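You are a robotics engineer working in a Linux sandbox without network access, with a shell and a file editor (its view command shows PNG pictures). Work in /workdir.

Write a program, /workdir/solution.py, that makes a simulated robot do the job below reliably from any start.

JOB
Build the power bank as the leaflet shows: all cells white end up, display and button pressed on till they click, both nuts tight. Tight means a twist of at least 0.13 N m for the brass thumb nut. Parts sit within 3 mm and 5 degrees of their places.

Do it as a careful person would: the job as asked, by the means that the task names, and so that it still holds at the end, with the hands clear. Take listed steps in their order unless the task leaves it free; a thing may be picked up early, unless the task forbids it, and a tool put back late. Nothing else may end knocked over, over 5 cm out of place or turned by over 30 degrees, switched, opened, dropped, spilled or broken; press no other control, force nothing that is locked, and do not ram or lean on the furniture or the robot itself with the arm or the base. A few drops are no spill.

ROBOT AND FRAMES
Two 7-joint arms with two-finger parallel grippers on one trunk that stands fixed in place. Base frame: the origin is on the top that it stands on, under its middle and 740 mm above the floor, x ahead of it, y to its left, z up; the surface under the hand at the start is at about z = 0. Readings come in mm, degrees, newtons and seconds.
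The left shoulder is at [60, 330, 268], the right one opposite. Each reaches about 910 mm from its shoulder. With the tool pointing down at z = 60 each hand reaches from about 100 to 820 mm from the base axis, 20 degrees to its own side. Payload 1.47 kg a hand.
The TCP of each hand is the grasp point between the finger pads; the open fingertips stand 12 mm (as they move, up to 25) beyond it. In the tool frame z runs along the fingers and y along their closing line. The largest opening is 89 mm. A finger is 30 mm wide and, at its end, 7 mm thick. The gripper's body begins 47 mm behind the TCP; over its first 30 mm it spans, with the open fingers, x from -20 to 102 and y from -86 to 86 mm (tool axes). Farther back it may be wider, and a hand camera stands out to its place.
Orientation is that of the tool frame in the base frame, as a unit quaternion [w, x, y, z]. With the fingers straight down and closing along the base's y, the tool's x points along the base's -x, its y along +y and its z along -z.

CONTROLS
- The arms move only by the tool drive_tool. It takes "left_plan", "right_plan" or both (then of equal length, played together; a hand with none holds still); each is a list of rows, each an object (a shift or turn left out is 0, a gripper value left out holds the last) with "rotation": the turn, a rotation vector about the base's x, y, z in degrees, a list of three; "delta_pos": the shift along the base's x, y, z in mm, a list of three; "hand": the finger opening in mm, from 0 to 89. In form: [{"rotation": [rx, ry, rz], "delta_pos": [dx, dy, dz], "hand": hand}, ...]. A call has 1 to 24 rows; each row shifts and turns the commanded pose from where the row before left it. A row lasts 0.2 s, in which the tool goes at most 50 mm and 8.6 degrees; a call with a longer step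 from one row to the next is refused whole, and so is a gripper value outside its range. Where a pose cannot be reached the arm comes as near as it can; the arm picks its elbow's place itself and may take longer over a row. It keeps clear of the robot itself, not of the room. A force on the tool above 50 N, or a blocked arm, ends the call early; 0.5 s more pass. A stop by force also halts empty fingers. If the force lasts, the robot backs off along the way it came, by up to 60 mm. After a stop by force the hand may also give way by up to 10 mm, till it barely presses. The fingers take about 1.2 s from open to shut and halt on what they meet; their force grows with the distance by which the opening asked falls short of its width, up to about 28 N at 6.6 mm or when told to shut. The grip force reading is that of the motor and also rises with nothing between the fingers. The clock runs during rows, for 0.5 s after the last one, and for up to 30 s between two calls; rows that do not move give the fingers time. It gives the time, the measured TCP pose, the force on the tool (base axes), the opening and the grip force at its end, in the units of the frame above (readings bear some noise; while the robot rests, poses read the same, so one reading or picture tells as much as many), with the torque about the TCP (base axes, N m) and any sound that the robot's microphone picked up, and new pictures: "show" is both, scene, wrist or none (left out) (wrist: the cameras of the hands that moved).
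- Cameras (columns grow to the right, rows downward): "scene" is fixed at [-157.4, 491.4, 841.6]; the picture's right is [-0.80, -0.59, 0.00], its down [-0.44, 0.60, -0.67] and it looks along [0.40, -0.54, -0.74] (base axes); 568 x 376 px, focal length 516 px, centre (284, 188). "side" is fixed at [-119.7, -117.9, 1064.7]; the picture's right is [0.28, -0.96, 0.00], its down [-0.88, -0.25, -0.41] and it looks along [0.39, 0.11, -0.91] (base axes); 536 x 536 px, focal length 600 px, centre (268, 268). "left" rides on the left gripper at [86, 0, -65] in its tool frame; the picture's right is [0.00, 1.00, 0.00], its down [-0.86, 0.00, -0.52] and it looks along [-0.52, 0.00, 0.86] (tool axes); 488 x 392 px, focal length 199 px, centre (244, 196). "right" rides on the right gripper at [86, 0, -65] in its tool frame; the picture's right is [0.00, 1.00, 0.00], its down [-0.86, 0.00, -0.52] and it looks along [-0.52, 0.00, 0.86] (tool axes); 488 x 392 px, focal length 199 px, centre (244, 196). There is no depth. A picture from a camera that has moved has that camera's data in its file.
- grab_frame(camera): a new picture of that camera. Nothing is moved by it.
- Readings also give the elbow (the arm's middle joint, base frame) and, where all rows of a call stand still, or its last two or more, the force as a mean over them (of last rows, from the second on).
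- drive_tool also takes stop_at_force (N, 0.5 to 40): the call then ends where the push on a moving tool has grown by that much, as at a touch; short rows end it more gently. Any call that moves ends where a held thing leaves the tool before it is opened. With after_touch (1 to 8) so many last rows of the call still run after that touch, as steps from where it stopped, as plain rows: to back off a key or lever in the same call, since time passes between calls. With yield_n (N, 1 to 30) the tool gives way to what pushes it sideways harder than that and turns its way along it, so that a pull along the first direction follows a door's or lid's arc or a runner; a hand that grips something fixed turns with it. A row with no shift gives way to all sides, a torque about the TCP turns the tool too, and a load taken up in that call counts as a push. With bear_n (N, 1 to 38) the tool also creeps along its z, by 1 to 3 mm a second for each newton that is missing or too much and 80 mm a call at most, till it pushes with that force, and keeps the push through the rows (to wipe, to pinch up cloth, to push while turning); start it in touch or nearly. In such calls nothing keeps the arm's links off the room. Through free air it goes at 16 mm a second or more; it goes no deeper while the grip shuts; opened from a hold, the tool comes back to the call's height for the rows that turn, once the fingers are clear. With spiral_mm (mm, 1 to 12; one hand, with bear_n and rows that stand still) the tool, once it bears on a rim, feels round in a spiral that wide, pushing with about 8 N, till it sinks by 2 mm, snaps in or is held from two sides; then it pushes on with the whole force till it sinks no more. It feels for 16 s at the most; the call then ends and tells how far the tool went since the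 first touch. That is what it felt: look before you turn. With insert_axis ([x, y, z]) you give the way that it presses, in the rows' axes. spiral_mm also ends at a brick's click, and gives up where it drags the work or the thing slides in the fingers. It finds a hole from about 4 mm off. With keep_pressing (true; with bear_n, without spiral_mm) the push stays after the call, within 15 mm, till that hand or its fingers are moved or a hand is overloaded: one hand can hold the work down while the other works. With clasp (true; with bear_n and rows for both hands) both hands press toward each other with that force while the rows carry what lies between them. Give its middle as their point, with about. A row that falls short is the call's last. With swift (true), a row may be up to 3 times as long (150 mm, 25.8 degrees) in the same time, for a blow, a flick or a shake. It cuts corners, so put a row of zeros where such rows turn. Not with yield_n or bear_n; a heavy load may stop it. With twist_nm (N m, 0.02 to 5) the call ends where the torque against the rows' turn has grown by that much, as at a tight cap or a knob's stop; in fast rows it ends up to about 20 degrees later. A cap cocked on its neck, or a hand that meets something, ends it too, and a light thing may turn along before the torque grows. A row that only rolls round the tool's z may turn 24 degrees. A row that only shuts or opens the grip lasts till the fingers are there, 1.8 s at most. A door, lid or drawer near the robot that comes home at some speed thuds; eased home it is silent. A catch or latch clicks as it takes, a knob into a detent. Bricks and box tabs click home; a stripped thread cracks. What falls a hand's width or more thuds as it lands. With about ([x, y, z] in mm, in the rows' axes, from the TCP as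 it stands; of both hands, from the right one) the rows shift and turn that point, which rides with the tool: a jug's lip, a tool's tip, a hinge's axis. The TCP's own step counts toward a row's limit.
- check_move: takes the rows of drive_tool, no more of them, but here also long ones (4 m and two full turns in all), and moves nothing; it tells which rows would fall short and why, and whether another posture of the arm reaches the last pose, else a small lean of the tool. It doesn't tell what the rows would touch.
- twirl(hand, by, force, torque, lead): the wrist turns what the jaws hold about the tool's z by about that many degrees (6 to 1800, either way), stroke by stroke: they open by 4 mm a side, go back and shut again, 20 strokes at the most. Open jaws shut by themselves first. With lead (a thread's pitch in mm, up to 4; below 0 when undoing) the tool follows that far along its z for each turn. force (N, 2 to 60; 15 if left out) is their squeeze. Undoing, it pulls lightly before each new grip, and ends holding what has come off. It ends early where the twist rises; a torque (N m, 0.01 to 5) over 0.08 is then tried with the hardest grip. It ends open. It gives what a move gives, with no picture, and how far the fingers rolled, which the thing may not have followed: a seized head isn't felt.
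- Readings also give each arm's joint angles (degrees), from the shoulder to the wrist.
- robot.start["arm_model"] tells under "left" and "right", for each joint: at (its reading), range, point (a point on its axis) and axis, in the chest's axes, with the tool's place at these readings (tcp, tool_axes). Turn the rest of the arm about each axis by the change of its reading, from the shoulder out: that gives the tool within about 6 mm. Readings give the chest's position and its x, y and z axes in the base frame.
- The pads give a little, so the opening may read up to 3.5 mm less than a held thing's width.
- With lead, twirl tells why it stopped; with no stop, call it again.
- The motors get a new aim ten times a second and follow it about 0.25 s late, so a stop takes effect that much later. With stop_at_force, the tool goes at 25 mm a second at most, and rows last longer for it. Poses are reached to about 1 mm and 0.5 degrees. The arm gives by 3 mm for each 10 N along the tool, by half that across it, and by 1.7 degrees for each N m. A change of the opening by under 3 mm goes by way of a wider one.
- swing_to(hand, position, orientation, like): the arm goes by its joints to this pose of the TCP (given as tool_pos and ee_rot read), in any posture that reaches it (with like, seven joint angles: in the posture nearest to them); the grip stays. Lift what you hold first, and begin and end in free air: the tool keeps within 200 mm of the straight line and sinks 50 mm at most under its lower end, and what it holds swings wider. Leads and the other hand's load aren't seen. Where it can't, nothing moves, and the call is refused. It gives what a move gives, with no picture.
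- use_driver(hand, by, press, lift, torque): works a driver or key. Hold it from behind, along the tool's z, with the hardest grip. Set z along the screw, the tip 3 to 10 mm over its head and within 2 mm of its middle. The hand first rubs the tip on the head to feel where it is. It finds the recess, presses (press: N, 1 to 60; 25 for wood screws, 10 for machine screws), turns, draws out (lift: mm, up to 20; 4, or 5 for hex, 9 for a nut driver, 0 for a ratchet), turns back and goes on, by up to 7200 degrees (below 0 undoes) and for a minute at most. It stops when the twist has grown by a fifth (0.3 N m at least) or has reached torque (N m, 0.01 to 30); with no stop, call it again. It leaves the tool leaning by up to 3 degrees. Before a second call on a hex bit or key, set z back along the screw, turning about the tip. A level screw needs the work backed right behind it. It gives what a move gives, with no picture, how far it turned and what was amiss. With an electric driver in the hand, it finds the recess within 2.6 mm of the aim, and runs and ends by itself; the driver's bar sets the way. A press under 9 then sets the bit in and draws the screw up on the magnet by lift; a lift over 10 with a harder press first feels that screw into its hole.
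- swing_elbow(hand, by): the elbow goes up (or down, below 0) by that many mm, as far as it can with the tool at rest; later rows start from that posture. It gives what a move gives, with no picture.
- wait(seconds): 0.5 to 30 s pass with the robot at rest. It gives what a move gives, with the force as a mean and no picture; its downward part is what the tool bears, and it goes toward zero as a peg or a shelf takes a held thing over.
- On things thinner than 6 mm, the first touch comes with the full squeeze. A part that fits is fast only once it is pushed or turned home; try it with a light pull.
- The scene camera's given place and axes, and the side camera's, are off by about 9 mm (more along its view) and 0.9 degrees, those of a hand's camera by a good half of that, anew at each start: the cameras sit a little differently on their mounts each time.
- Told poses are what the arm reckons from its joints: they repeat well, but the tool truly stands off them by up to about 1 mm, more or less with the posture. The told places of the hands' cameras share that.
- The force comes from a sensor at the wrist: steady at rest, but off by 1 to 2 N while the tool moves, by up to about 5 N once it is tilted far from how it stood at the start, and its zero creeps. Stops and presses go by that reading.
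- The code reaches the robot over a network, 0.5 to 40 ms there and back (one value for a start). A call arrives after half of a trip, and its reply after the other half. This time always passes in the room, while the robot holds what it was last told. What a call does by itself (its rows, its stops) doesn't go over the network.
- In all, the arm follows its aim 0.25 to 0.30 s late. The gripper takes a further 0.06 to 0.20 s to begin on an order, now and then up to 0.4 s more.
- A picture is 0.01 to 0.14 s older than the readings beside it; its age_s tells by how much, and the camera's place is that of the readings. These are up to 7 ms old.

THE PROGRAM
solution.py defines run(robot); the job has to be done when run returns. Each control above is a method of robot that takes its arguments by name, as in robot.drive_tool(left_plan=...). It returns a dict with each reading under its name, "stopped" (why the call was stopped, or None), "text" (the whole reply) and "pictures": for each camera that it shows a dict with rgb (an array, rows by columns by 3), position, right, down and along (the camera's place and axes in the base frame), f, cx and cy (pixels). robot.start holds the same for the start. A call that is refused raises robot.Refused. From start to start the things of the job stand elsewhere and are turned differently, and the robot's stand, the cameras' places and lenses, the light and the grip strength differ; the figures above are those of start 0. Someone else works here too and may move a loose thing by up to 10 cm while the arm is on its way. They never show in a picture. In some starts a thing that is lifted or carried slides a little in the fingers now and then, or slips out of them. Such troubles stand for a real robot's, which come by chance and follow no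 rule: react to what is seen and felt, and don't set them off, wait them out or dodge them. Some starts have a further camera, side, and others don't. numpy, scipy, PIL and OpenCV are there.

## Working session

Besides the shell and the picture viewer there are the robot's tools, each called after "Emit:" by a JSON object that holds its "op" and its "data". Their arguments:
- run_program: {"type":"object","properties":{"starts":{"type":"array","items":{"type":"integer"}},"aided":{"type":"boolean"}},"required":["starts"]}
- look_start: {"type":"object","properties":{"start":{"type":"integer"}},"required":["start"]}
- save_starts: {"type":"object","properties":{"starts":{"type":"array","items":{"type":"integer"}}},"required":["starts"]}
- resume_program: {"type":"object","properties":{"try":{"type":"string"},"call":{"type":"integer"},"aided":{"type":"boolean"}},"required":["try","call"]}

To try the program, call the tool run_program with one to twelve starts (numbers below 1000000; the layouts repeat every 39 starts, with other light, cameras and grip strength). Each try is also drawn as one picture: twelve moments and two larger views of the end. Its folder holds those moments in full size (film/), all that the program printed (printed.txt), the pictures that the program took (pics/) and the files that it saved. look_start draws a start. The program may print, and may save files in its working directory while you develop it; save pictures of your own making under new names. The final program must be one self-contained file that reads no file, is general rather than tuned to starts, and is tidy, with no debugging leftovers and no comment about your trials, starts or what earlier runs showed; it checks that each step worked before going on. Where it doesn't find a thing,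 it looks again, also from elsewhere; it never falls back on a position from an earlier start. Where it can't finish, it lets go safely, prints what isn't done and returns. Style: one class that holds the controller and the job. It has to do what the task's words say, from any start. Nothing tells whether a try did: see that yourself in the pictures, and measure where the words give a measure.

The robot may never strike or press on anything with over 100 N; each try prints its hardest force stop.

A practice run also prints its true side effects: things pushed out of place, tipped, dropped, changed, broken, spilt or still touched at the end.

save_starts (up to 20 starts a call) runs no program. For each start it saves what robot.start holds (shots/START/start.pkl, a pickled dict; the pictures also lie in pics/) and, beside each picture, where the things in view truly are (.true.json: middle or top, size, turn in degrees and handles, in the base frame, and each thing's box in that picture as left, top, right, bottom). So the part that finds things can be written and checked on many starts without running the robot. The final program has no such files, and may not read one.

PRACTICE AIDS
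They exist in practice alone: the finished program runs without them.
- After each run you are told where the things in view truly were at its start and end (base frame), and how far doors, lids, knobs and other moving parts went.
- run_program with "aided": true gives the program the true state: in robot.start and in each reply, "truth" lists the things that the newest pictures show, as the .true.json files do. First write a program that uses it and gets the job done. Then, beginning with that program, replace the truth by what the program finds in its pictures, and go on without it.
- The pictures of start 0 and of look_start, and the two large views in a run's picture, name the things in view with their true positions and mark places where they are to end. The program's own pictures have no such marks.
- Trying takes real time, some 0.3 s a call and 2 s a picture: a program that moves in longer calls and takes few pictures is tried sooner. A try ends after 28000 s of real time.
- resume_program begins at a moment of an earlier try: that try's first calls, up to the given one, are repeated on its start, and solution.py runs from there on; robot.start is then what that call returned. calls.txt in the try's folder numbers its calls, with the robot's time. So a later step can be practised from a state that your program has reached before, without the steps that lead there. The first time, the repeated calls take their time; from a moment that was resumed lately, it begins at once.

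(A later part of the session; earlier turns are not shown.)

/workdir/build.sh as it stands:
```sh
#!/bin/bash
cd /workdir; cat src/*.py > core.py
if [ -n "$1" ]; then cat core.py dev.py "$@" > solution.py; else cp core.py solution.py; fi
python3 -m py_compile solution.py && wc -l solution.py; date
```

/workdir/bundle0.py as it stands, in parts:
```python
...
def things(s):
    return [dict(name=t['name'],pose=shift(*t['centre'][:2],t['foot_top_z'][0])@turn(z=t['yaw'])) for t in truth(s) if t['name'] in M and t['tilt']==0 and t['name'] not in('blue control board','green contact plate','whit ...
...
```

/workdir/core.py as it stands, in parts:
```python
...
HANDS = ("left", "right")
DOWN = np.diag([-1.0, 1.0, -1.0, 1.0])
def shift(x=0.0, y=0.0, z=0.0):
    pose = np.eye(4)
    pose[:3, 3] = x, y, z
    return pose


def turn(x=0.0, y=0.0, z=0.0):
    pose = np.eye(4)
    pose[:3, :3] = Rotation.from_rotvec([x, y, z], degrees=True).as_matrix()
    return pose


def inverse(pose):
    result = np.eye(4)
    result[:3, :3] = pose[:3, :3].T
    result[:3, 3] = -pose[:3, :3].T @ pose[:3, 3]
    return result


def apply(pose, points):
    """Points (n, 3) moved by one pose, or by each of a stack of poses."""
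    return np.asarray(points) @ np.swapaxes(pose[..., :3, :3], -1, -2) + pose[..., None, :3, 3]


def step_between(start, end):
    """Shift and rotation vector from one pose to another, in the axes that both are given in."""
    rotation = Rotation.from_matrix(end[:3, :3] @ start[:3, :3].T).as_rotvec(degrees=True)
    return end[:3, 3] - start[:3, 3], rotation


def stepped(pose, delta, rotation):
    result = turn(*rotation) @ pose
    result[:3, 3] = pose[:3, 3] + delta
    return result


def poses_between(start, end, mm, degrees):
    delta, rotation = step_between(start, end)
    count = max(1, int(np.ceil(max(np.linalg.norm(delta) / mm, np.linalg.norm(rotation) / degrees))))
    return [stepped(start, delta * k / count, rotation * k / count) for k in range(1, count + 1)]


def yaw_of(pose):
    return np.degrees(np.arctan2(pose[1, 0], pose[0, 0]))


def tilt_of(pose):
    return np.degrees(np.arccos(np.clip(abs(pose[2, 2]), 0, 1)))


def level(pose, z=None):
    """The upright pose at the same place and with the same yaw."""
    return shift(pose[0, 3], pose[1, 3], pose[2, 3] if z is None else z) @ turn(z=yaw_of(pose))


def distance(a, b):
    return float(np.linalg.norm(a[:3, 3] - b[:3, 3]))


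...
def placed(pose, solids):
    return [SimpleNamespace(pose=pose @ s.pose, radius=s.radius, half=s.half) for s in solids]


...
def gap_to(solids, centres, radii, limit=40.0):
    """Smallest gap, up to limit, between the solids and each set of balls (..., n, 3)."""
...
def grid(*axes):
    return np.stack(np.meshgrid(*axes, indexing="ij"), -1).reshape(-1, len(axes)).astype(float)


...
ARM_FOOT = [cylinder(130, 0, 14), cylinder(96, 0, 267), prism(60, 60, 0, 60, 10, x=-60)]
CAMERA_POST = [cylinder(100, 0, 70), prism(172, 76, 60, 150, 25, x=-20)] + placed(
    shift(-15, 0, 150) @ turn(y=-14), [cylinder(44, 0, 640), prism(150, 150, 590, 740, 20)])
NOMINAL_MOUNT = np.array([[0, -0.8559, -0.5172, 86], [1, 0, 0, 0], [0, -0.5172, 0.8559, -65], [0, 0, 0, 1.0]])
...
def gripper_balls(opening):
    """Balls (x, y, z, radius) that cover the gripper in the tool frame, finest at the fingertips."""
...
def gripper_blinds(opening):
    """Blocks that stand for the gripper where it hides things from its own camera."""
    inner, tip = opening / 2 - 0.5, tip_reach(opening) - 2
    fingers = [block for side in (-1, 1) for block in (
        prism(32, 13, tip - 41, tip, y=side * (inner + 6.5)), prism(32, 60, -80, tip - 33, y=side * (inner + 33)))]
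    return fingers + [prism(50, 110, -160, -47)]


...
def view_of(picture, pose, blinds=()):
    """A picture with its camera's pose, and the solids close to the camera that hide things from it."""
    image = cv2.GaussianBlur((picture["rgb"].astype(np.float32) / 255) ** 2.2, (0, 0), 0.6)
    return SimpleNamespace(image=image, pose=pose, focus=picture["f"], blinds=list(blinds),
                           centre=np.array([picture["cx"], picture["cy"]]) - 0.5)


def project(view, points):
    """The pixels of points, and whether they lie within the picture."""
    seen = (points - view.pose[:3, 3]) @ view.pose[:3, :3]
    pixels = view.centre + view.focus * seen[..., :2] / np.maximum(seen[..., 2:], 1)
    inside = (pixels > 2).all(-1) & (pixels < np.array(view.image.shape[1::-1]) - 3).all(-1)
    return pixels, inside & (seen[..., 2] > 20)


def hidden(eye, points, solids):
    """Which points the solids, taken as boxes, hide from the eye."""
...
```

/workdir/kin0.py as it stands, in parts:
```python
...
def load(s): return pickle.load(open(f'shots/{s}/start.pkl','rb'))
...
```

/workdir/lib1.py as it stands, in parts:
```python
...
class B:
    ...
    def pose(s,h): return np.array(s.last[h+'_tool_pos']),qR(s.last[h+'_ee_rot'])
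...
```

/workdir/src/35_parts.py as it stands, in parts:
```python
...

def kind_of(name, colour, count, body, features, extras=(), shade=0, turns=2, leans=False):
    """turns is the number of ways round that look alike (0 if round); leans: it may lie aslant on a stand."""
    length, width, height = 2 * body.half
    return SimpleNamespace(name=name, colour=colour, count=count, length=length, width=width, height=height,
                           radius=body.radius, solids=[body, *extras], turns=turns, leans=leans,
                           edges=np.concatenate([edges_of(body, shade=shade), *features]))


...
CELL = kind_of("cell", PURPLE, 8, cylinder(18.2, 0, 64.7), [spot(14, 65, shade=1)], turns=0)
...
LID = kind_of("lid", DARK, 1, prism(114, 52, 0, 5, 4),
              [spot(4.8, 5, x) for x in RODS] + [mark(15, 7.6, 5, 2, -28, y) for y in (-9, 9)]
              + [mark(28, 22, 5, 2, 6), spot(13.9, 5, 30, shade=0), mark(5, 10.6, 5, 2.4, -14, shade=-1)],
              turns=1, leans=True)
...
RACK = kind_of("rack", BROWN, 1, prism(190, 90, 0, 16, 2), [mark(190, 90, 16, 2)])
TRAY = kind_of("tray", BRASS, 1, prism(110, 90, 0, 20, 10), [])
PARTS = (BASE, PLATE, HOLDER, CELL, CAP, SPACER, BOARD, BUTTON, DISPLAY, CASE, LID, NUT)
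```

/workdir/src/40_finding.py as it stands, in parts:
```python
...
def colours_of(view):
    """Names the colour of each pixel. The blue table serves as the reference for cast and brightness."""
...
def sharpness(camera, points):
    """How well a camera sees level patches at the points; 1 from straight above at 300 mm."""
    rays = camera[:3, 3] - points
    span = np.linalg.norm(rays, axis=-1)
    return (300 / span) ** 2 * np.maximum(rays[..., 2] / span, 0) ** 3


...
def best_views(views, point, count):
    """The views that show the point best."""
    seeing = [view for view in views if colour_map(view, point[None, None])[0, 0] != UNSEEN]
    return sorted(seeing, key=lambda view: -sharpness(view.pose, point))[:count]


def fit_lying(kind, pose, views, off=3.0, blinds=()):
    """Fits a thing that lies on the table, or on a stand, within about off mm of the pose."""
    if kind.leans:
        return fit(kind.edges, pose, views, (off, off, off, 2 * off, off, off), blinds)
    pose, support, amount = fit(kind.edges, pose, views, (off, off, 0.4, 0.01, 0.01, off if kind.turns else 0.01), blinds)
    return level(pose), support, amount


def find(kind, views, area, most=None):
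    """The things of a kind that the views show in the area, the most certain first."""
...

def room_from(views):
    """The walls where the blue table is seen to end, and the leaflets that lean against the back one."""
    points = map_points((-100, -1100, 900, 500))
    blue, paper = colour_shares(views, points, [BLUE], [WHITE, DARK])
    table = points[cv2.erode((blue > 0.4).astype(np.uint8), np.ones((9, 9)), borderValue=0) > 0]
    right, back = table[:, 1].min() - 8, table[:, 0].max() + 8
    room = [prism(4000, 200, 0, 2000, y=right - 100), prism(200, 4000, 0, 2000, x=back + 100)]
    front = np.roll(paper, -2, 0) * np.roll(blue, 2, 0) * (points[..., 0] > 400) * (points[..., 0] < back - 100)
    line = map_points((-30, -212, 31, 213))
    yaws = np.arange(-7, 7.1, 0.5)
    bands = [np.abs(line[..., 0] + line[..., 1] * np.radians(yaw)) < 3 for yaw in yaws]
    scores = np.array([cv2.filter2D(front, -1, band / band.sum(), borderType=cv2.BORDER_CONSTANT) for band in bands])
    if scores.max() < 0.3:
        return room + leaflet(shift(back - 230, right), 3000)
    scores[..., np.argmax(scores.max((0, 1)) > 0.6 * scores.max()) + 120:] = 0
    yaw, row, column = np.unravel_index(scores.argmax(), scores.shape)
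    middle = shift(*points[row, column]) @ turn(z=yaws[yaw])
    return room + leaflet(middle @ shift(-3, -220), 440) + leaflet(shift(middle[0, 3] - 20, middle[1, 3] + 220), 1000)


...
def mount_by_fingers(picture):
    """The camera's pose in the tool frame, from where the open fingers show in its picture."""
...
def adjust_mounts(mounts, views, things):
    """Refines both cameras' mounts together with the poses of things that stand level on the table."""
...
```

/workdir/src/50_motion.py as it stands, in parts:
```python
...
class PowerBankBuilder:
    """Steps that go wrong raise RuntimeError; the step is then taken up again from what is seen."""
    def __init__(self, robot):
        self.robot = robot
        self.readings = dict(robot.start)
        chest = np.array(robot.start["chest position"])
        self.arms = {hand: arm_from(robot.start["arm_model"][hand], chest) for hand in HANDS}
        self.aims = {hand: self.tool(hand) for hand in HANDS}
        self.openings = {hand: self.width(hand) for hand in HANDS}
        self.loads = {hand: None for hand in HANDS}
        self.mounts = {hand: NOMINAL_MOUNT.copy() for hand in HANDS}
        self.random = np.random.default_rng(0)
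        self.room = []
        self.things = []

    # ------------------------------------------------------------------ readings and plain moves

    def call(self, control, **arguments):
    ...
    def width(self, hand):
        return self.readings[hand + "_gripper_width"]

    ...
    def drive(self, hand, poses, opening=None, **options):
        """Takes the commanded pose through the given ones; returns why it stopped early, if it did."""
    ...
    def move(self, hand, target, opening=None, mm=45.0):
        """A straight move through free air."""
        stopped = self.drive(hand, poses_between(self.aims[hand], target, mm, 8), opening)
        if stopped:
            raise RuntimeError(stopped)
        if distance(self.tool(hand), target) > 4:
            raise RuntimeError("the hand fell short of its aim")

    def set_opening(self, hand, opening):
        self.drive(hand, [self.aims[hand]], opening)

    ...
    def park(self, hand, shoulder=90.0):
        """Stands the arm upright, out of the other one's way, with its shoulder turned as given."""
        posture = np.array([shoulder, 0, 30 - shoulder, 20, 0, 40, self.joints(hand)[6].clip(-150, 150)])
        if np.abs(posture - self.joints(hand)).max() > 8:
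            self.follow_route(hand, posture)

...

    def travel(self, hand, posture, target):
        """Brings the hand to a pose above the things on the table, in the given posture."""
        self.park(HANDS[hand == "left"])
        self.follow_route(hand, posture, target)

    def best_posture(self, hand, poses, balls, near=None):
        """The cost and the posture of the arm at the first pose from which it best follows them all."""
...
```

```bash
cd /workdir && python3 - <<'E'
s=open('src/50_motion.py').read()
s=s.replace('''        self.mounts = {hand: NOMINAL_MOUNT.copy() for hand in HANDS}
''','''        self.mounts = {hand: mount_by_fingers(robot.start["pictures"][hand]) for hand in HANDS}
''')
s=s.replace('''        self.things = []
''','''        self.things = []
        self.overview = []
        self.built = []
''')
s=s.replace('''    def set_opening(self''','''    def settle(self, hand, target, tolerance=0.2):
        """Moves to the target and corrects the aim for what the joints' play leaves over."""
        self.move(hand, stepped(self.aims[hand], *step_between(self.tool(hand), target)))
        for _ in range(4):
            delta, rotation = step_between(self.tool(hand), target)
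            if np.linalg.norm(delta * (1, 1, 0.4)) < tolerance and np.linalg.norm(rotation) < 1.2 * tolerance:
                break
            self.move(hand, stepped(self.aims[hand], 0.8 * delta, 0.8 * rotation))

    def feel(self, hand, delta, force, mm):
        """Shifts the hand in rows of so many mm until the push on it has grown by the force; tells if it did."""
        target = shift(*delta) @ self.aims[hand]
        stopped = self.drive(hand, poses_between(self.aims[hand], target, mm, 8), stop_at_force=force)
        if stopped and "as much as was asked" not in stopped:
            raise RuntimeError(stopped)
        return bool(stopped)

    def set_opening(self''')
open('src/50_motion.py','w').write(s)
s=open('src/35_parts.py').read()
s+='''def load_balls(kind, in_hand):
    """Balls that cover a held thing, in the tool frame."""
    balls = []
    for solid in placed(in_hand, kind.solids):
        inner = np.maximum(solid.half - 4, 0)
        balls += list(apply(solid.pose, grid(*(np.linspace(-h, h, 1 + int(np.ceil(h / 14))) for h in inner))))
    return np.c_[balls, np.full(len(balls), 5.5)]


'''
open('src/35_parts.py','w').write(s)
E
cat > src/60_seeing.py <<'E'
    # ------------------------------------------------------------------ seeing

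    def view(self, hand, picture):
        axes = np.array([picture["right"], picture["down"], picture["along"]]).T
        tool = self.tool(hand)
        tool[:3, :3] = Rotation.from_matrix(axes @ NOMINAL_MOUNT[:3, :3].T).as_matrix()
        view = view_of(picture, tool @ self.mounts[hand], placed(tool, gripper_blinds(self.width(hand))) + self.posts())
        view.hand, view.tool, view.colours = hand, tool, colours_of(view)
        return view

    def look(self, hand):
        return self.view(hand, self.call("grab_frame", camera=hand)["pictures"][hand])

    def posts(self):
        return CAMERA_POST + [solid for arm in self.arms.values() for solid in placed(shift(*arm.foot), ARM_FOOT)]

    def table_area(self):
        return -60, self.room[0].pose[1, 3] + 100, self.room[1].pose[0, 3] - 100, 440

    def look_round(self, thoroughness):
        """Takes pictures from above till each patch of the table is seen that well; gives them."""
        area = self.table_area()
        patches = grid(np.arange(area[0] + 30, 640, 25), np.arange(area[1] + 30, area[3] - 40, 25), [10])
        patches = patches[gap_to(self.room + self.posts(), patches[:, None] + (0, 0, 50), np.zeros(1)) > 20]
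        balls, blank = gripper_balls(89), SimpleNamespace(**vars(self.overview[0]))

        def worth(camera):
            blank.pose = camera
            pixels, inside = project(blank, patches)
            inside &= (pixels[:, 1] < 225) & ~hidden(camera[:3, 3], patches, self.posts() + self.room[2:])
            return inside * np.minimum(sharpness(camera, patches), 0.6)

        stations = [shift(x, y, 225) @ turn(z=yaw) @ DOWN for x, y, yaw in self.random.uniform(
            (80, area[1] + 90, 0), (560, area[3] - 60, 360), (400, 3))]
        stations = [tool for tool in stations
                    if gap_to(self.room + self.posts(), apply(tool, balls[:, :3]), balls[:, 3]) > 20]
        worths = np.array([worth(tool @ NOMINAL_MOUNT) for tool in stations])
        needed, views = np.full(len(patches), thoroughness), []
        for hand in HANDS:
            own = (patches[:, 1] > 60) if hand == "left" else np.ones(len(patches), bool)
            untried = np.ones(len(stations), bool)
            for _ in range(4 if hand == "left" else 10):
                gains = np.minimum(worths, needed * own).sum(1) * untried
                for k in np.argsort(-gains)[:40]:
                    untried[k] = False
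                    cost, posture = self.best_posture(hand, [stations[k]], balls)
                    if cost < 6:
                        break
                if gains[k] < 5 or cost >= 6:
                    break
                try:
                    self.travel(hand, posture, stations[k], 89)
                except RuntimeError:
                    continue
                views.append(self.look(hand))
                needed = np.maximum(0, needed - worths[k])
        return views

    def take_stock(self, views, kinds):
        """Adds to the known things those of the kinds that are still missing and that the views show."""
        found = [thing for kind in kinds if self.missing(kind)
                 for thing in find(kind, views, self.table_area()) if is_sure(thing)]
        for thing in sorted(found, key=lambda thing: -thing.support):
            if self.missing(thing.kind) and not any(
                    distance(level(thing.pose, 0), level(other.pose, 0)) < (thing.kind.width + other.kind.width) / 2 - 3
                    for other in self.things if other.kind is not RACK or thing.kind is not CELL
                    if thing.kind is not RACK or other.kind is not CELL):
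                self.things.append(thing)

    def missing(self, kind):
        held = [load for load in self.loads.values() if load]
        return kind.count - sum(thing.kind is kind for thing in self.things + self.built + held)

    def survey(self):
        """Finds the room and all parts, and with them where exactly the cameras sit on the hands."""
        self.overview = [self.view(hand, self.robot.start["pictures"][hand]) for hand in HANDS]
        self.room = room_from(self.overview)
        for attempt in range(3):
            self.overview += self.look_round(0.55)
            self.take_stock(self.overview, PARTS + (RACK, TRAY))
            adjust_mounts(self.mounts, self.overview,
                          [thing for thing in self.things if not thing.kind.leans and thing.kind in PARTS])
            self.room = room_from(self.overview)
            if not any(self.missing(kind) for kind in PARTS):
                break
        for thing in self.things:
            near = best_views(self.overview, thing.pose[:3, 3] + (0, 0, thing.kind.height), 4)
            thing.pose = fit_lying(thing.kind, thing.pose, near, 1.5)[0]

E
python3 - <<'E'
s=open('/workdir/src/50_motion.py').read()
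s=s.replace('''    def travel(self, hand, posture, target):
        """Brings the hand to a pose above the things on the table, in the given posture."""
        self.park(HANDS[hand == "left"])
''','''    def travel(self, hand, posture, target, opening=None):
        """Brings the hand to a pose above the things on the table, in the given posture."""
        self.park(HANDS[hand == "left"])
        if opening is not None and abs(opening - self.width(hand)) > 1.5:
            self.set_opening(hand, opening)
''')
open('/workdir/src/50_motion.py','w').write(s)
s=open('/workdir/src/40_finding.py').read()
s=s.replace('''def room_from(''','''def is_sure(thing):
    return thing.support * np.sqrt(thing.match) > {LID.name: 0.49, TRAY.name: 0.2}.get(thing.kind.name, 0.37)


def room_from(''')
open('/workdir/src/40_finding.py','w').write(s)
s=open('/workdir/src/35_parts.py').read()
s=s.replace('''def kind_of(''','''def kind_of(''')
open('/workdir/src/35_parts.py','w').write(s)
E
cat > dev.py <<'E'
# ---- development only
import pickle as _pickle, time as _time, os as _os, glob as _glob
np.set_printoptions(suppress=True,precision=2,linewidth=170)
def _logged(cls):
    plain=cls.call
    def call(self,control,**a):
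        if not hasattr(self,'log'): self.log=[]; self.ncall=0; self.tag=''
        self.ncall+=1
        try: r=plain(self,control,**a)
        except self.robot.Refused as e:
            print('  REFUSED',self.ncall,control,e); raise
        if r.get('stopped') and 'by as much as was asked' not in r['stopped']: print('  STOP',self.ncall,r['stopped'])
        extra={k:v for k,v in r.items() if not k.startswith(HANDS) and k not in('text','stopped','pictures','truth','time','taken','chest position','chest axes','head pan, tilt')}
        if extra: print('  extra',self.ncall,extra)
        if 'time' in r: self.readings['time']=r['time']
        for c,p in r.get('pictures',{}).items():
            self.log.append(dict(n=self.ncall,tag=self.tag,cam=c,mount=self.mounts.get(c),pic={k:v for k,v in p.items() if k!='rgb'},readings={k:v for k,v in self.readings.items() if k not in('pictures','text','truth','arm_model')}))
        self.last=r
        return r
    cls.call=call
_logged(PowerBankBuilder)
def _save(b): _pickle.dump(getattr(b,'log',[]),open('log.pkl','wb'))
_KINDS={k.name:k for k in PARTS+(RACK,TRAY)}
class _P(_pickle.Pickler):
    def persistent_id(self,o):
        if isinstance(o,SimpleNamespace) and hasattr(o,'edges') and _KINDS.get(getattr(o,'name',0)) is o: return o.name
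class _U(_pickle.Unpickler):
    def persistent_load(self,n): return _KINDS[n]
def _checkpoint(b,name=''):
    st={k:v for k,v in vars(b).items() if k not in('robot','log','last','overview','readings')}
    st['readings']={k:v for k,v in b.readings.items() if k not in('pictures','text','truth')}
    st['overview']=[SimpleNamespace(**{**vars(v),'image':v.image.astype(np.float16)}) for v in b.overview] if name=='survey' else None
    _P(open('state_%04d.pkl'%b.ncall,'wb')).dump(st); print('== checkpoint',name,'call',b.ncall,'t',b.readings.get('time'))
def _restore(robot,path,first=None):
    b=PowerBankBuilder.__new__(PowerBankBuilder); vars(b).update(_U(open(path,'rb')).load()); b.robot=robot; b.log=[]
    if b.overview is None: b.overview=_U(open(first,'rb')).load()['overview'] if first else []
    for v in b.overview: v.image=v.image.astype(np.float32)
    return b
def _p(T): return '(%.1f %.1f %.1f y%.1f t%.1f)'%(*T[:3,3],yaw_of(T),tilt_of(T))
def _d(A,B):
    d,r=step_between(np.eye(4),inverse(A)@B); return '[%.2f %.2f %.2f|%.2f %.2f %.2f]'%(*d,*r)
E
cat > exp_survey.py <<'E'
def run(robot):
    b=PowerBankBuilder(robot); m0=dict(b.mounts)
    try:
        t=_time.process_time(); b.survey(); _checkpoint(b,'survey')
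        print('cpu',_time.process_time()-t,'views',[v.hand[0] for v in b.overview],[_d(m0[h],b.mounts[h]) for h in HANDS])
        print('missing',{k.name:b.missing(k) for k in _KINDS.values() if b.missing(k)})
        print(' '.join('%s %.2f/%.2f'%(t.kind.name.split()[-1],t.support,t.match) for t in b.things))
        print(_os.getcwd(),_os.path.exists('/workdir/calib0.pkl'))
    finally: _save(b)
E
./build.sh exp_survey.py
```

```text
1061 solution.py
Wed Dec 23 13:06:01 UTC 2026
```

Emit:
{"op": "run_program", "data": {"starts": [1,5,18]}}

```text
start 1: the program ran to its end; ended at 140 s after 67 calls; force stops 0; side effects: none; picture: runs/007_start1/film.png
truly, at the start (base frame, mm): power bank base middle [174.0, 30.0, 54.0], turned -13.0 degrees; green contact plate middle [179.0, -114.0, 7.0], turned -110.0 degrees; black cell holder middle [78.0, -120.0, 12.0], turned 104.0 degrees; purple cell middle [255.0, 268.0, 33.0], turned -90.0 degrees; purple cell middle [255.0, 217.0, 33.0], turned -43.0 degrees; purple cell middle [255.0, 168.0, 33.0], turned 4.0 degrees; purple cell middle [255.0, 117.0, 33.0], turned 51.0 degrees; purple cell middle [234.0, 313.0, 33.0], turned -74.0 degrees; purple cell middle [205.0, 217.0, 33.0], turned 145.0 degrees; purple cell middle [205.0, 168.0, 33.0], turned -168.0 degrees; purple cell middle [205.0, 117.0, 33.0], turned -121.0 degrees; orange cell cap middle [292.0, -183.0, 7.0], turned -71.0 degrees; white spacer middle [159.0, -215.0, 5.0], turned 158.0 degrees; white spacer middle [261.0, -38.0, 5.0], turned 45.0 degrees; blue control board middle [321.0, 249.0, 13.0], turned -83.0 degrees; silver case middle [393.0, 38.0, 40.0], turned 54.0 degrees
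truly, at the end (base frame, mm): power bank base middle [174.0, 30.0, 54.0], turned -13.0 degrees; green contact plate middle [179.0, -114.0, 7.0], turned -110.0 degrees; black cell holder middle [78.0, -120.0, 12.0], turned 104.0 degrees; purple cell middle [255.0, 268.0, 33.0], turned -90.0 degrees; purple cell middle [255.0, 217.0, 33.0], turned -43.0 degrees; purple cell middle [255.0, 168.0, 33.0], turned 4.0 degrees; purple cell middle [255.0, 117.0, 33.0], turned 51.0 degrees; purple cell middle [234.0, 313.0, 33.0], turned -74.0 degrees; purple cell middle [205.0, 217.0, 33.0], turned 145.0 degrees; purple cell middle [205.0, 168.0, 33.0], turned -168.0 degrees; purple cell middle [205.0, 117.0, 33.0], turned -121.0 degrees; orange cell cap middle [292.0, -183.0, 7.0], turned -71.0 degrees; white spacer middle [159.0, -215.0, 5.0], turned 158.0 degrees; white spacer middle [261.0, -38.0, 5.0], turned 45.0 degrees; blue control board middle [321.0, 249.0, 13.0], turned -83.0 degrees; silver case middle [393.0, 38.0, 40.0], turned 54.0 degrees
== checkpoint survey call 67 t 140.2
cpu 51.601469105 views ['l', 'r', 'l', 'l', 'l', 'r', 'r', 'r', 'r', 'r', 'r', 'l', 'l', 'l', 'r', 'r', 'r', 'r', 'r', 'r'] ['[1.33 0.05 -0.49|-0.44 -0.64 0.10]', '[0.61 -0.89 0.08|-0.48 -0.19 0.17]']
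missing {'rack': 1}
plate 0.62/0.73 lid 0.59/0.84 display 0.56/0.43 nut 0.55/0.74 board 0.52/0.77 cell 0.50/1.00 tray 0.50/0.61 holder 0.47/0.85 spacer 0.46/0.69 button 0.44/0.82 cell 0.43/0.90 cell 0.41/0.90 cell 0.40/0.92 case 0.77/0.72 spacer 0.76/0.82 nut 0.74/0.85 cap 0.65/0.75 base 0.64/0.81 cell 0.51/0.98 cell 0.50/0.97 cell 0.43/1.00 cell 0.43/0.97
/workdir/runs/007_start1 True

start 5: the program ran to its end; ended at 134 s after 62 calls; force stops 0; side effects: none; picture: runs/007_start5/film.png
truly, at the start (base frame, mm): power bank base middle [174.0, -24.0, 54.0], turned 170.0 degrees; green contact plate middle [171.0, -143.0, 8.0], turned -119.0 degrees; black cell holder middle [333.0, -146.0, 12.0], turned -64.0 degrees; purple cell middle [317.0, 315.0, 33.0], turned -166.0 degrees; purple cell middle [255.0, 217.0, 33.0], turned -43.0 degrees; purple cell middle [255.0, 167.0, 33.0], turned 4.0 degrees; purple cell middle [335.0, -24.0, 33.0], turned -143.0 degrees; purple cell middle [98.0, 127.0, 33.0], turned 57.0 degrees; purple cell middle [205.0, 217.0, 33.0], turned 145.0 degrees; purple cell middle [205.0, 167.0, 33.0], turned -168.0 degrees; purple cell middle [205.0, 117.0, 33.0], turned -121.0 degrees; orange cell cap middle [331.0, -353.0, 7.0], turned -153.0 degrees; white spacer middle [436.0, -153.0, 5.0], turned -25.0 degrees; white spacer middle [384.0, -60.0, 5.0], turned 11.0 degrees; blue control board middle [306.0, 187.0, 11.0], turned -92.0 degrees; silver case middle [411.0, 34.0, 40.0], turned 80.0 degrees
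truly, at the end (base frame, mm): power bank base middle [174.0, -24.0, 54.0], turned 170.0 degrees; green contact plate middle [171.0, -143.0, 8.0], turned -119.0 degrees; black cell holder middle [333.0, -146.0, 12.0], turned -64.0 degrees; purple cell middle [317.0, 315.0, 33.0], turned -166.0 degrees; purple cell middle [255.0, 217.0, 33.0], turned -43.0 degrees; purple cell middle [255.0, 167.0, 33.0], turned 4.0 degrees; purple cell middle [335.0, -24.0, 33.0], turned -143.0 degrees; purple cell middle [98.0, 127.0, 33.0], turned 57.0 degrees; purple cell middle [205.0, 217.0, 33.0], turned 145.0 degrees; purple cell middle [205.0, 167.0, 33.0], turned -168.0 degrees; purple cell middle [205.0, 117.0, 33.0], turned -121.0 degrees; orange cell cap middle [331.0, -353.0, 7.0], turned -153.0 degrees; white spacer middle [436.0, -153.0, 5.0], turned -25.0 degrees; white spacer middle [384.0, -60.0, 5.0], turned 11.0 degrees; blue control board middle [306.0, 187.0, 11.0], turned -92.0 degrees; silver case middle [411.0, 34.0, 40.0], turned 80.0 degrees
== checkpoint survey call 62 t 133.7
cpu 44.476798354 views ['l', 'r', 'l', 'l', 'l', 'r', 'r', 'r', 'r', 'r', 'r', 'l', 'l', 'l', 'r', 'r', 'r', 'r', 'r'] ['[-0.66 0.38 0.06|0.28 0.28 -0.16]', '[-0.32 -0.75 0.33|-0.46 0.18 0.02]']
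missing {}
lid 0.74/0.91 case 0.64/0.63 nut 0.58/0.67 display 0.57/0.61 board 0.55/0.80 cell 0.55/1.00 plate 0.52/0.69 nut 0.52/0.76 cap 0.51/0.80 rack 0.50/0.58 button 0.48/0.86 holder 0.46/0.69 spacer 0.46/0.80 cell 0.44/0.96 tray 0.43/0.63 cell 0.41/0.90 cell 0.40/0.92 cell 0.39/0.97 spacer 0.68/0.94 cell 0.54/0.93 cell 0.50/0.98 cell 0.49/0.96 base 0.49/0.83
/workdir/runs/007_start5 True

start 18: the program ran to its end; ended at 180 s after 95 calls; force stops 0; side effects: none; picture: runs/007_start18/film.png
truly, at the start (base frame, mm): power bank base middle [284.0, -481.0, 54.0], turned -147.0 degrees; green contact plate middle [219.0, -637.0, 3.0], turned -83.0 degrees; black cell holder middle [105.0, -697.0, 12.0], turned -29.0 degrees; purple cell middle [305.0, -182.0, 33.0], turned -90.0 degrees; purple cell middle [305.0, -233.0, 33.0], turned -43.0 degrees; purple cell middle [305.0, -282.0, 33.0], turned 4.0 degrees; purple cell middle [362.0, -340.0, 33.0], turned -96.0 degrees; purple cell middle [139.0, -252.0, 33.0], turned 61.0 degrees; purple cell middle [255.0, -233.0, 33.0], turned 145.0 degrees; purple cell middle [255.0, -282.0, 33.0], turned -168.0 degrees; purple cell middle [145.0, -400.0, 33.0], turned -156.0 degrees; orange cell cap middle [352.0, -667.0, 7.0], turned -55.0 degrees; white spacer middle [178.0, -521.0, 5.0], turned -150.0 degrees; white spacer middle [326.0, -761.0, 5.0], turned 62.0 degrees; blue control board middle [457.0, -484.0, 7.0], turned 59.0 degrees; silver case middle [116.0, -536.0, 40.0], turned 102.0 degrees
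truly, at the end (base frame, mm): power bank base middle [284.0, -481.0, 54.0], turned -147.0 degrees; green contact plate middle [219.0, -637.0, 3.0], turned -83.0 degrees; black cell holder middle [105.0, -697.0, 12.0], turned -29.0 degrees; purple cell middle [305.0, -182.0, 33.0], turned -90.0 degrees; purple cell middle [305.0, -233.0, 33.0], turned -43.0 degrees; purple cell middle [305.0, -282.0, 33.0], turned 4.0 degrees; purple cell middle [362.0, -340.0, 33.0], turned -96.0 degrees; purple cell middle [139.0, -252.0, 33.0], turned 61.0 degrees; purple cell middle [255.0, -233.0, 33.0], turned 145.0 degrees; purple cell middle [255.0, -282.0, 33.0], turned -168.0 degrees; purple cell middle [145.0, -400.0, 33.0], turned -156.0 degrees; orange cell cap middle [352.0, -667.0, 7.0], turned -55.0 degrees; white spacer middle [178.0, -521.0, 5.0], turned -150.0 degrees; white spacer middle [326.0, -761.0, 5.0], turned 62.0 degrees; blue control board middle [457.0, -484.0, 7.0], turned 59.0 degrees; silver case middle [116.0, -536.0, 40.0], turned 102.0 degrees
  REFUSED 31 swing_to it found no way there; nothing moved
  REFUSED 32 swing_to it found no way there; nothing moved
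== checkpoint survey call 95 t 180.1
cpu 71.842267886 views ['l', 'r', 'l', 'l', 'l', 'l', 'r', 'r', 'r', 'r', 'r', 'r', 'r', 'r', 'r', 'l', 'l', 'l', 'r', 'r', 'r', 'r', 'r', 'r', 'r', 'r', 'r', 'r'] ['[-0.60 -0.11 0.11|-0.04 0.34 0.19]', '[1.43 -0.16 0.20|-0.12 -0.52 0.41]']
missing {}
plate 0.66/0.65 case 0.61/0.82 holder 0.56/0.82 spacer 0.52/0.80 nut 0.52/0.74 rack 0.48/0.70 button 0.47/0.84 tray 0.45/0.80 cap 0.44/0.75 cell 0.41/1.00 cell 0.41/0.80 base 0.41/0.88 nut 0.72/0.86 lid 0.72/0.82 board 0.69/0.59 spacer 0.63/0.72 cell 0.62/1.00 display 0.60/0.76 cell 0.53/0.98 cell 0.51/0.95 cell 0.51/1.00 cell 0.51/0.98 cell 0.50/0.97
/workdir/runs/007_start18 True
```

```bash
cd /workdir && ls && wc -l src/*.py && cat src/10_geometry.py src/20_robot.py
```

```text
__pycache__
build.sh
bundle0.py
bundle1.py
bundle2.py
calib0.pkl
carve.pkl
carve.py
carvev.py
cols.py
core.py
data.py
det1.py
det2.py
det3.py
dev.py
dims.py
exp_collect.py
exp_survey.py
fing.py
kin0.py
lib0.py
lib1.py
m1.py
models0.py
ortho.py
parts1.py
pics
poses1.pkl
post.py
runs
shots
solution.py
sph.py
src
start0
tools.py
v
vd.py
  115 src/10_geometry.py
  131 src/20_robot.py
  155 src/30_edges.py
   69 src/35_parts.py
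  214 src/40_finding.py
  238 src/50_motion.py
   89 src/60_seeing.py
 1011 total
import cv2
import numpy as np
from scipy.spatial.transform import Rotation
from types import SimpleNamespace

# ----------------------------------------------------------------------------------------------
# Poses (4 x 4, mm and degrees) and solids
# ----------------------------------------------------------------------------------------------

HANDS = ("left", "right")
DOWN = np.diag([-1.0, 1.0, -1.0, 1.0])


def shift(x=0.0, y=0.0, z=0.0):
    pose = np.eye(4)
    pose[:3, 3] = x, y, z
    return pose


def turn(x=0.0, y=0.0, z=0.0):
    pose = np.eye(4)
    pose[:3, :3] = Rotation.from_rotvec([x, y, z], degrees=True).as_matrix()
    return pose


def inverse(pose):
    result = np.eye(4)
    result[:3, :3] = pose[:3, :3].T
    result[:3, 3] = -pose[:3, :3].T @ pose[:3, 3]
    return result


def apply(pose, points):
    """Points (n, 3) moved by one pose, or by each of a stack of poses."""
    return np.asarray(points) @ np.swapaxes(pose[..., :3, :3], -1, -2) + pose[..., None, :3, 3]


def step_between(start, end):
    """Shift and rotation vector from one pose to another, in the axes that both are given in."""
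    rotation = Rotation.from_matrix(end[:3, :3] @ start[:3, :3].T).as_rotvec(degrees=True)
    return end[:3, 3] - start[:3, 3], rotation


def stepped(pose, delta, rotation):
    result = turn(*rotation) @ pose
    result[:3, 3] = pose[:3, 3] + delta
    return result


def poses_between(start, end, mm, degrees):
    delta, rotation = step_between(start, end)
    count = max(1, int(np.ceil(max(np.linalg.norm(delta) / mm, np.linalg.norm(rotation) / degrees))))
    return [stepped(start, delta * k / count, rotation * k / count) for k in range(1, count + 1)]


def yaw_of(pose):
    return np.degrees(np.arctan2(pose[1, 0], pose[0, 0]))


def tilt_of(pose):
    return np.degrees(np.arccos(np.clip(abs(pose[2, 2]), 0, 1)))


def level(pose, z=None):
    """The upright pose at the same place and with the same yaw."""
    return shift(pose[0, 3], pose[1, 3], pose[2, 3] if z is None else z) @ turn(z=yaw_of(pose))


def distance(a, b):
    return float(np.linalg.norm(a[:3, 3] - b[:3, 3]))


def prism(length, width, bottom, top, radius=0.0, x=0.0, y=0.0):
    """An upright block with rounded corners; a cylinder if the radius is half its width."""
    return SimpleNamespace(pose=shift(x, y, (bottom + top) / 2), radius=radius,
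                           half=np.array([length, width, top - bottom]) / 2)


def cylinder(diameter, bottom, top, x=0.0, y=0.0):
    return prism(diameter, diameter, bottom, top, diameter / 2, x, y)


def placed(pose, solids):
    return [SimpleNamespace(pose=pose @ s.pose, radius=s.radius, half=s.half) for s in solids]


def depth_outside(solid, points):
    """Signed distance of points from a solid."""
    local = np.abs((points - solid.pose[:3, 3]) @ solid.pose[:3, :3]) - solid.half
    x, y, z = local[..., 0] + solid.radius, local[..., 1] + solid.radius, local[..., 2]
    flat = np.hypot(np.maximum(x, 0), np.maximum(y, 0)) + np.minimum(np.maximum(x, y), 0) - solid.radius
    return np.hypot(np.maximum(flat, 0), np.maximum(z, 0)) + np.minimum(np.maximum(flat, z), 0)


def gap_to(solids, centres, radii, limit=40.0):
    """Smallest gap, up to limit, between the solids and each set of balls (..., n, 3)."""
    gap = np.full(centres.shape[:-2], limit)
    low, high = centres.reshape(-1, 3).min(0), centres.reshape(-1, 3).max(0)
    for solid in solids:
        reach = np.abs(solid.pose[:3, :3]) @ solid.half + limit + np.max(radii)
        if (solid.pose[:3, 3] + reach > low).all() and (solid.pose[:3, 3] - reach < high).all():
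            gap = np.minimum(gap, (depth_outside(solid, centres) - radii).min(-1))
    return gap


def gap_between(centres, radii, others, other_radii):
    """Smallest gap between two sets of balls."""
    apart = np.linalg.norm(centres[..., :, None, :] - others[..., None, :, :], axis=-1)
    return (apart - radii[:, None] - other_radii).min((-1, -2))


def grid(*axes):
    return np.stack(np.meshgrid(*axes, indexing="ij"), -1).reshape(-1, len(axes)).astype(float)


# ----------------------------------------------------------------------------------------------
# The robot's shape and kinematics
# ----------------------------------------------------------------------------------------------

# Balls that cover the right arm with all joints at zero: link, centre from the arm's foot, radius.
ARM_BALLS = np.array([
    (1, 0, 0, 267, 52), (2, 0, 72, 267, 52), (2, 0, 72, 330, 50), (2, 0, 72, 390, 55), (2, 0, 0, 435, 48),
    (3, 5, 0, 480, 46), (3, 30, 0, 525, 48), (3, 52, 15, 561, 52),
    (4, 52, -72, 561, 62), (4, 15, -68, 600, 56), (4, -25, -62, 640, 56), (4, -25, -15, 675, 46),
    (4, -25, 0, 715, 44), (5, -25, 0, 750, 42), (5, -25, -35, 795, 42), (5, -25, -70, 845, 38),
    (5, -25, -70, 903, 45), (6, -25, 5, 903, 48), (6, -65, 0, 903, 45), (6, -101, 0, 895, 52),
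    (6, -101, 0, 950, 42), (7, -101, 0, 985, 44)], float)
ARM_LINKS, ARM_RADII = ARM_BALLS[:, 0].astype(int), ARM_BALLS[:, 4]
ARM_FOOT = [cylinder(130, 0, 14), cylinder(96, 0, 267), prism(60, 60, 0, 60, 10, x=-60)]
CAMERA_POST = [cylinder(100, 0, 70), prism(172, 76, 60, 150, 25, x=-20)] + placed(
    shift(-15, 0, 150) @ turn(y=-14), [cylinder(44, 0, 640), prism(150, 150, 590, 740, 20)])
NOMINAL_MOUNT = np.array([[0, -0.8559, -0.5172, 86], [1, 0, 0, 0], [0, -0.5172, 0.8559, -65], [0, 0, 0, 1.0]])
FINGER_HALF_WIDTH = 16.0


def tip_reach(opening):
    """How far the fingertips stand beyond the TCP; the fingers move on an arc."""
    return np.sqrt(55.0 ** 2 - ((opening - 17.0) / 2) ** 2) - 29.4


def gripper_balls(opening):
    """Balls (x, y, z, radius) that cover the gripper in the tool frame, finest at the fingertips."""
    inner, tip = opening / 2, tip_reach(opening)
    elbow = np.array([np.interp(opening, (10, 45, 89), v) for v in ((51, 67, 82), (-44, -53, -71))])
    knuckle = np.array([inner + 11, tip - 47])
    across = np.linspace(-15, 15, 6)
    half = [grid(across, (inner + 1, inner + 6), (tip - 1, tip - 7), [1]),
            grid(across[[0, 2, 3, 5]], (inner + 2, inner + 10.5), (tip - 16, tip - 26, tip - 36), [2]),
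            grid((-8, 8), [knuckle[0]], [knuckle[1]], [9]),
            [(0, *(knuckle + (elbow - knuckle) * s), 10) for s in (0.35, 0.7, 1.0)],
            grid((-10, 10), (14, 40), [-60], [13]), grid([0], [26], (-80, -110, -140), [32]),
            grid((-47,), [7], (-95, -115), [13]), grid((90, 104), [6], (-78, -88), [12])]
    half = np.concatenate([np.asarray(part, float) for part in half])
    middle = [(0, 0, -125, 38), (0, 0, -155, 40), (45, 0, -114, 8), (62, 0, -104, 8), (77, 0, -95, 8)]
    return np.concatenate([half, half * (1, -1, 1, 1), middle])


def gripper_blinds(opening):
    """Blocks that stand for the gripper where it hides things from its own camera."""
    inner, tip = opening / 2 - 0.5, tip_reach(opening) - 2
    fingers = [block for side in (-1, 1) for block in (
        prism(32, 13, tip - 41, tip, y=side * (inner + 6.5)), prism(32, 60, -80, tip - 33, y=side * (inner + 33)))]
    return fingers + [prism(50, 110, -160, -47)]


def link_poses(points, axes, angles):
    """Displacement (n, 8, 4, 4) of each link for n sets of joint angles."""
    angles = np.radians(np.atleast_2d(angles))[..., None, None]
    cross = np.cross(np.eye(3), axes[:, None])
    joints = np.tile(np.eye(4), (len(angles), 7, 1, 1))
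    joints[..., :3, :3] += np.sin(angles) * cross + (1 - np.cos(angles)) * (cross @ cross)
    joints[..., :3, 3] = points - (joints[..., :3, :3] @ points[..., None])[..., 0]
    links = [np.broadcast_to(np.eye(4), joints[:, 0].shape)]
    for k in range(7):
        links.append(links[-1] @ joints[:, k])
    return np.stack(links, 1)


def arm_from(model, chest):
    """The arm's description, brought to the posture with all joints at zero."""
    axes = np.array(model["axis"]) / np.linalg.norm(model["axis"], axis=1)[:, None]
    points = np.array(model["point"]) + chest
    links = link_poses(points, axes, -np.array(model["at"]))[0]
    tool = shift(*(model["tcp"] + chest))
    tool[:3, :3] = Rotation.from_matrix(np.array(model["tool_axes"]).T).as_matrix()
    side = np.sign(axes[0, 2])
    foot = points[0] * (1, 1, 0)
    return SimpleNamespace(points=apply(links[1:], points[:, None])[:, 0], tool=links[7] @ tool,
                           axes=(links[1:, :3, :3] @ axes[..., None])[..., 0], side=side, foot=foot,
                           limits=np.array(model["range"]), balls=ARM_BALLS[:, 1:4] * (1, side, 1) + foot)


def arm_state(arm, angles):
    """Tool poses and the centres of the arm's balls for sets of joint angles."""
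    links = link_poses(arm.points, arm.axes, angles)
    return links[:, 7] @ arm.tool, apply(links[:, ARM_LINKS], arm.balls[:, None])[:, :, 0]


def solve_joints(arm, target, angles, rounds):
    """Moves each set of joint angles to the target by the least motion; tells which got there."""
    angles = np.array(angles, float).reshape(-1, 7)
    for _ in range(rounds + 1):
        links = link_poses(arm.points, arm.axes, angles)
        tool = links[:, 7] @ arm.tool
        axes = (links[:, 1:, :3, :3] @ arm.axes[..., None])[..., 0]
        lever = tool[:, None, :3, 3] - apply(links[:, 1:], arm.points[:, None])[:, :, 0]
        columns = np.concatenate([np.cross(axes, lever) / 300, axes], -1)
        rotation = Rotation.from_matrix(target[:3, :3] @ tool[:, :3, :3].transpose(0, 2, 1)).as_rotvec()
        error = np.c_[(target[:3, 3] - tool[:, :3, 3]) / 300, rotation]
        normal = columns.transpose(0, 2, 1) @ columns + 1e-4 * np.eye(6)
        change = (columns @ np.linalg.solve(normal, error[..., None]))[..., 0]
        angles += np.degrees(change / np.maximum(1, np.abs(change).max(1) / 0.5)[:, None])
    return angles, np.linalg.norm(error, axis=1) < 2e-3


def postures_for(arm, target, near):
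    """Distinct postures in which the arm reaches the target, the elbow swung to various sides."""
    offset = target[:3, 3] - 200 * target[:3, 2] - arm.foot
    heading = np.degrees(np.arctan2(offset[1] * arm.side, offset[0]))
    seeds = [(heading - swivel * share, lean, swivel, 120, 0, 70, 0)
             for swivel, share in ((0, 0), (25, 0), (-25, 0), (45, 0.6), (-45, 0.6), (90, 0.6), (-90, 0.6))
             for lean in (-25, 30)]
    if np.hypot(*offset[:2]) < 330:
        seeds += [(heading - swivel, 10, swivel, 150, flip, -20, 0)
                  for swivel in (0, 70, -70) for flip in (150, -150, 100, -100)]
    seeds = np.array(seeds + [near], float)
    tools = arm_state(arm, seeds)[0][:, :3]
    roll = np.arctan2(tools[..., 1] @ target[:3, 0], tools[..., 0] @ target[:3, 0])
    seeds[:, 6] += np.degrees(roll) * arm.side
    angles, reached = solve_joints(arm, target, seeds, 14)
    angles[:, ::2] = (angles[:, ::2] + 180) % 360 - 180
    distinct = []
    for posture in angles[reached & (joint_room(arm, angles) > 3)]:
        if all(np.abs(posture - other).max() > 8 for other in distinct):
            distinct.append(posture)
    return np.array(distinct).reshape(-1, 7)


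def joint_room(arm, angles):
    return np.minimum(angles - arm.limits[:, 0], arm.limits[:, 1] - angles).min(-1)


def joint_line(start, end, degrees=3.0):
    return np.linspace(start, end, 2 + int(np.abs(end - start).max() / degrees))
```

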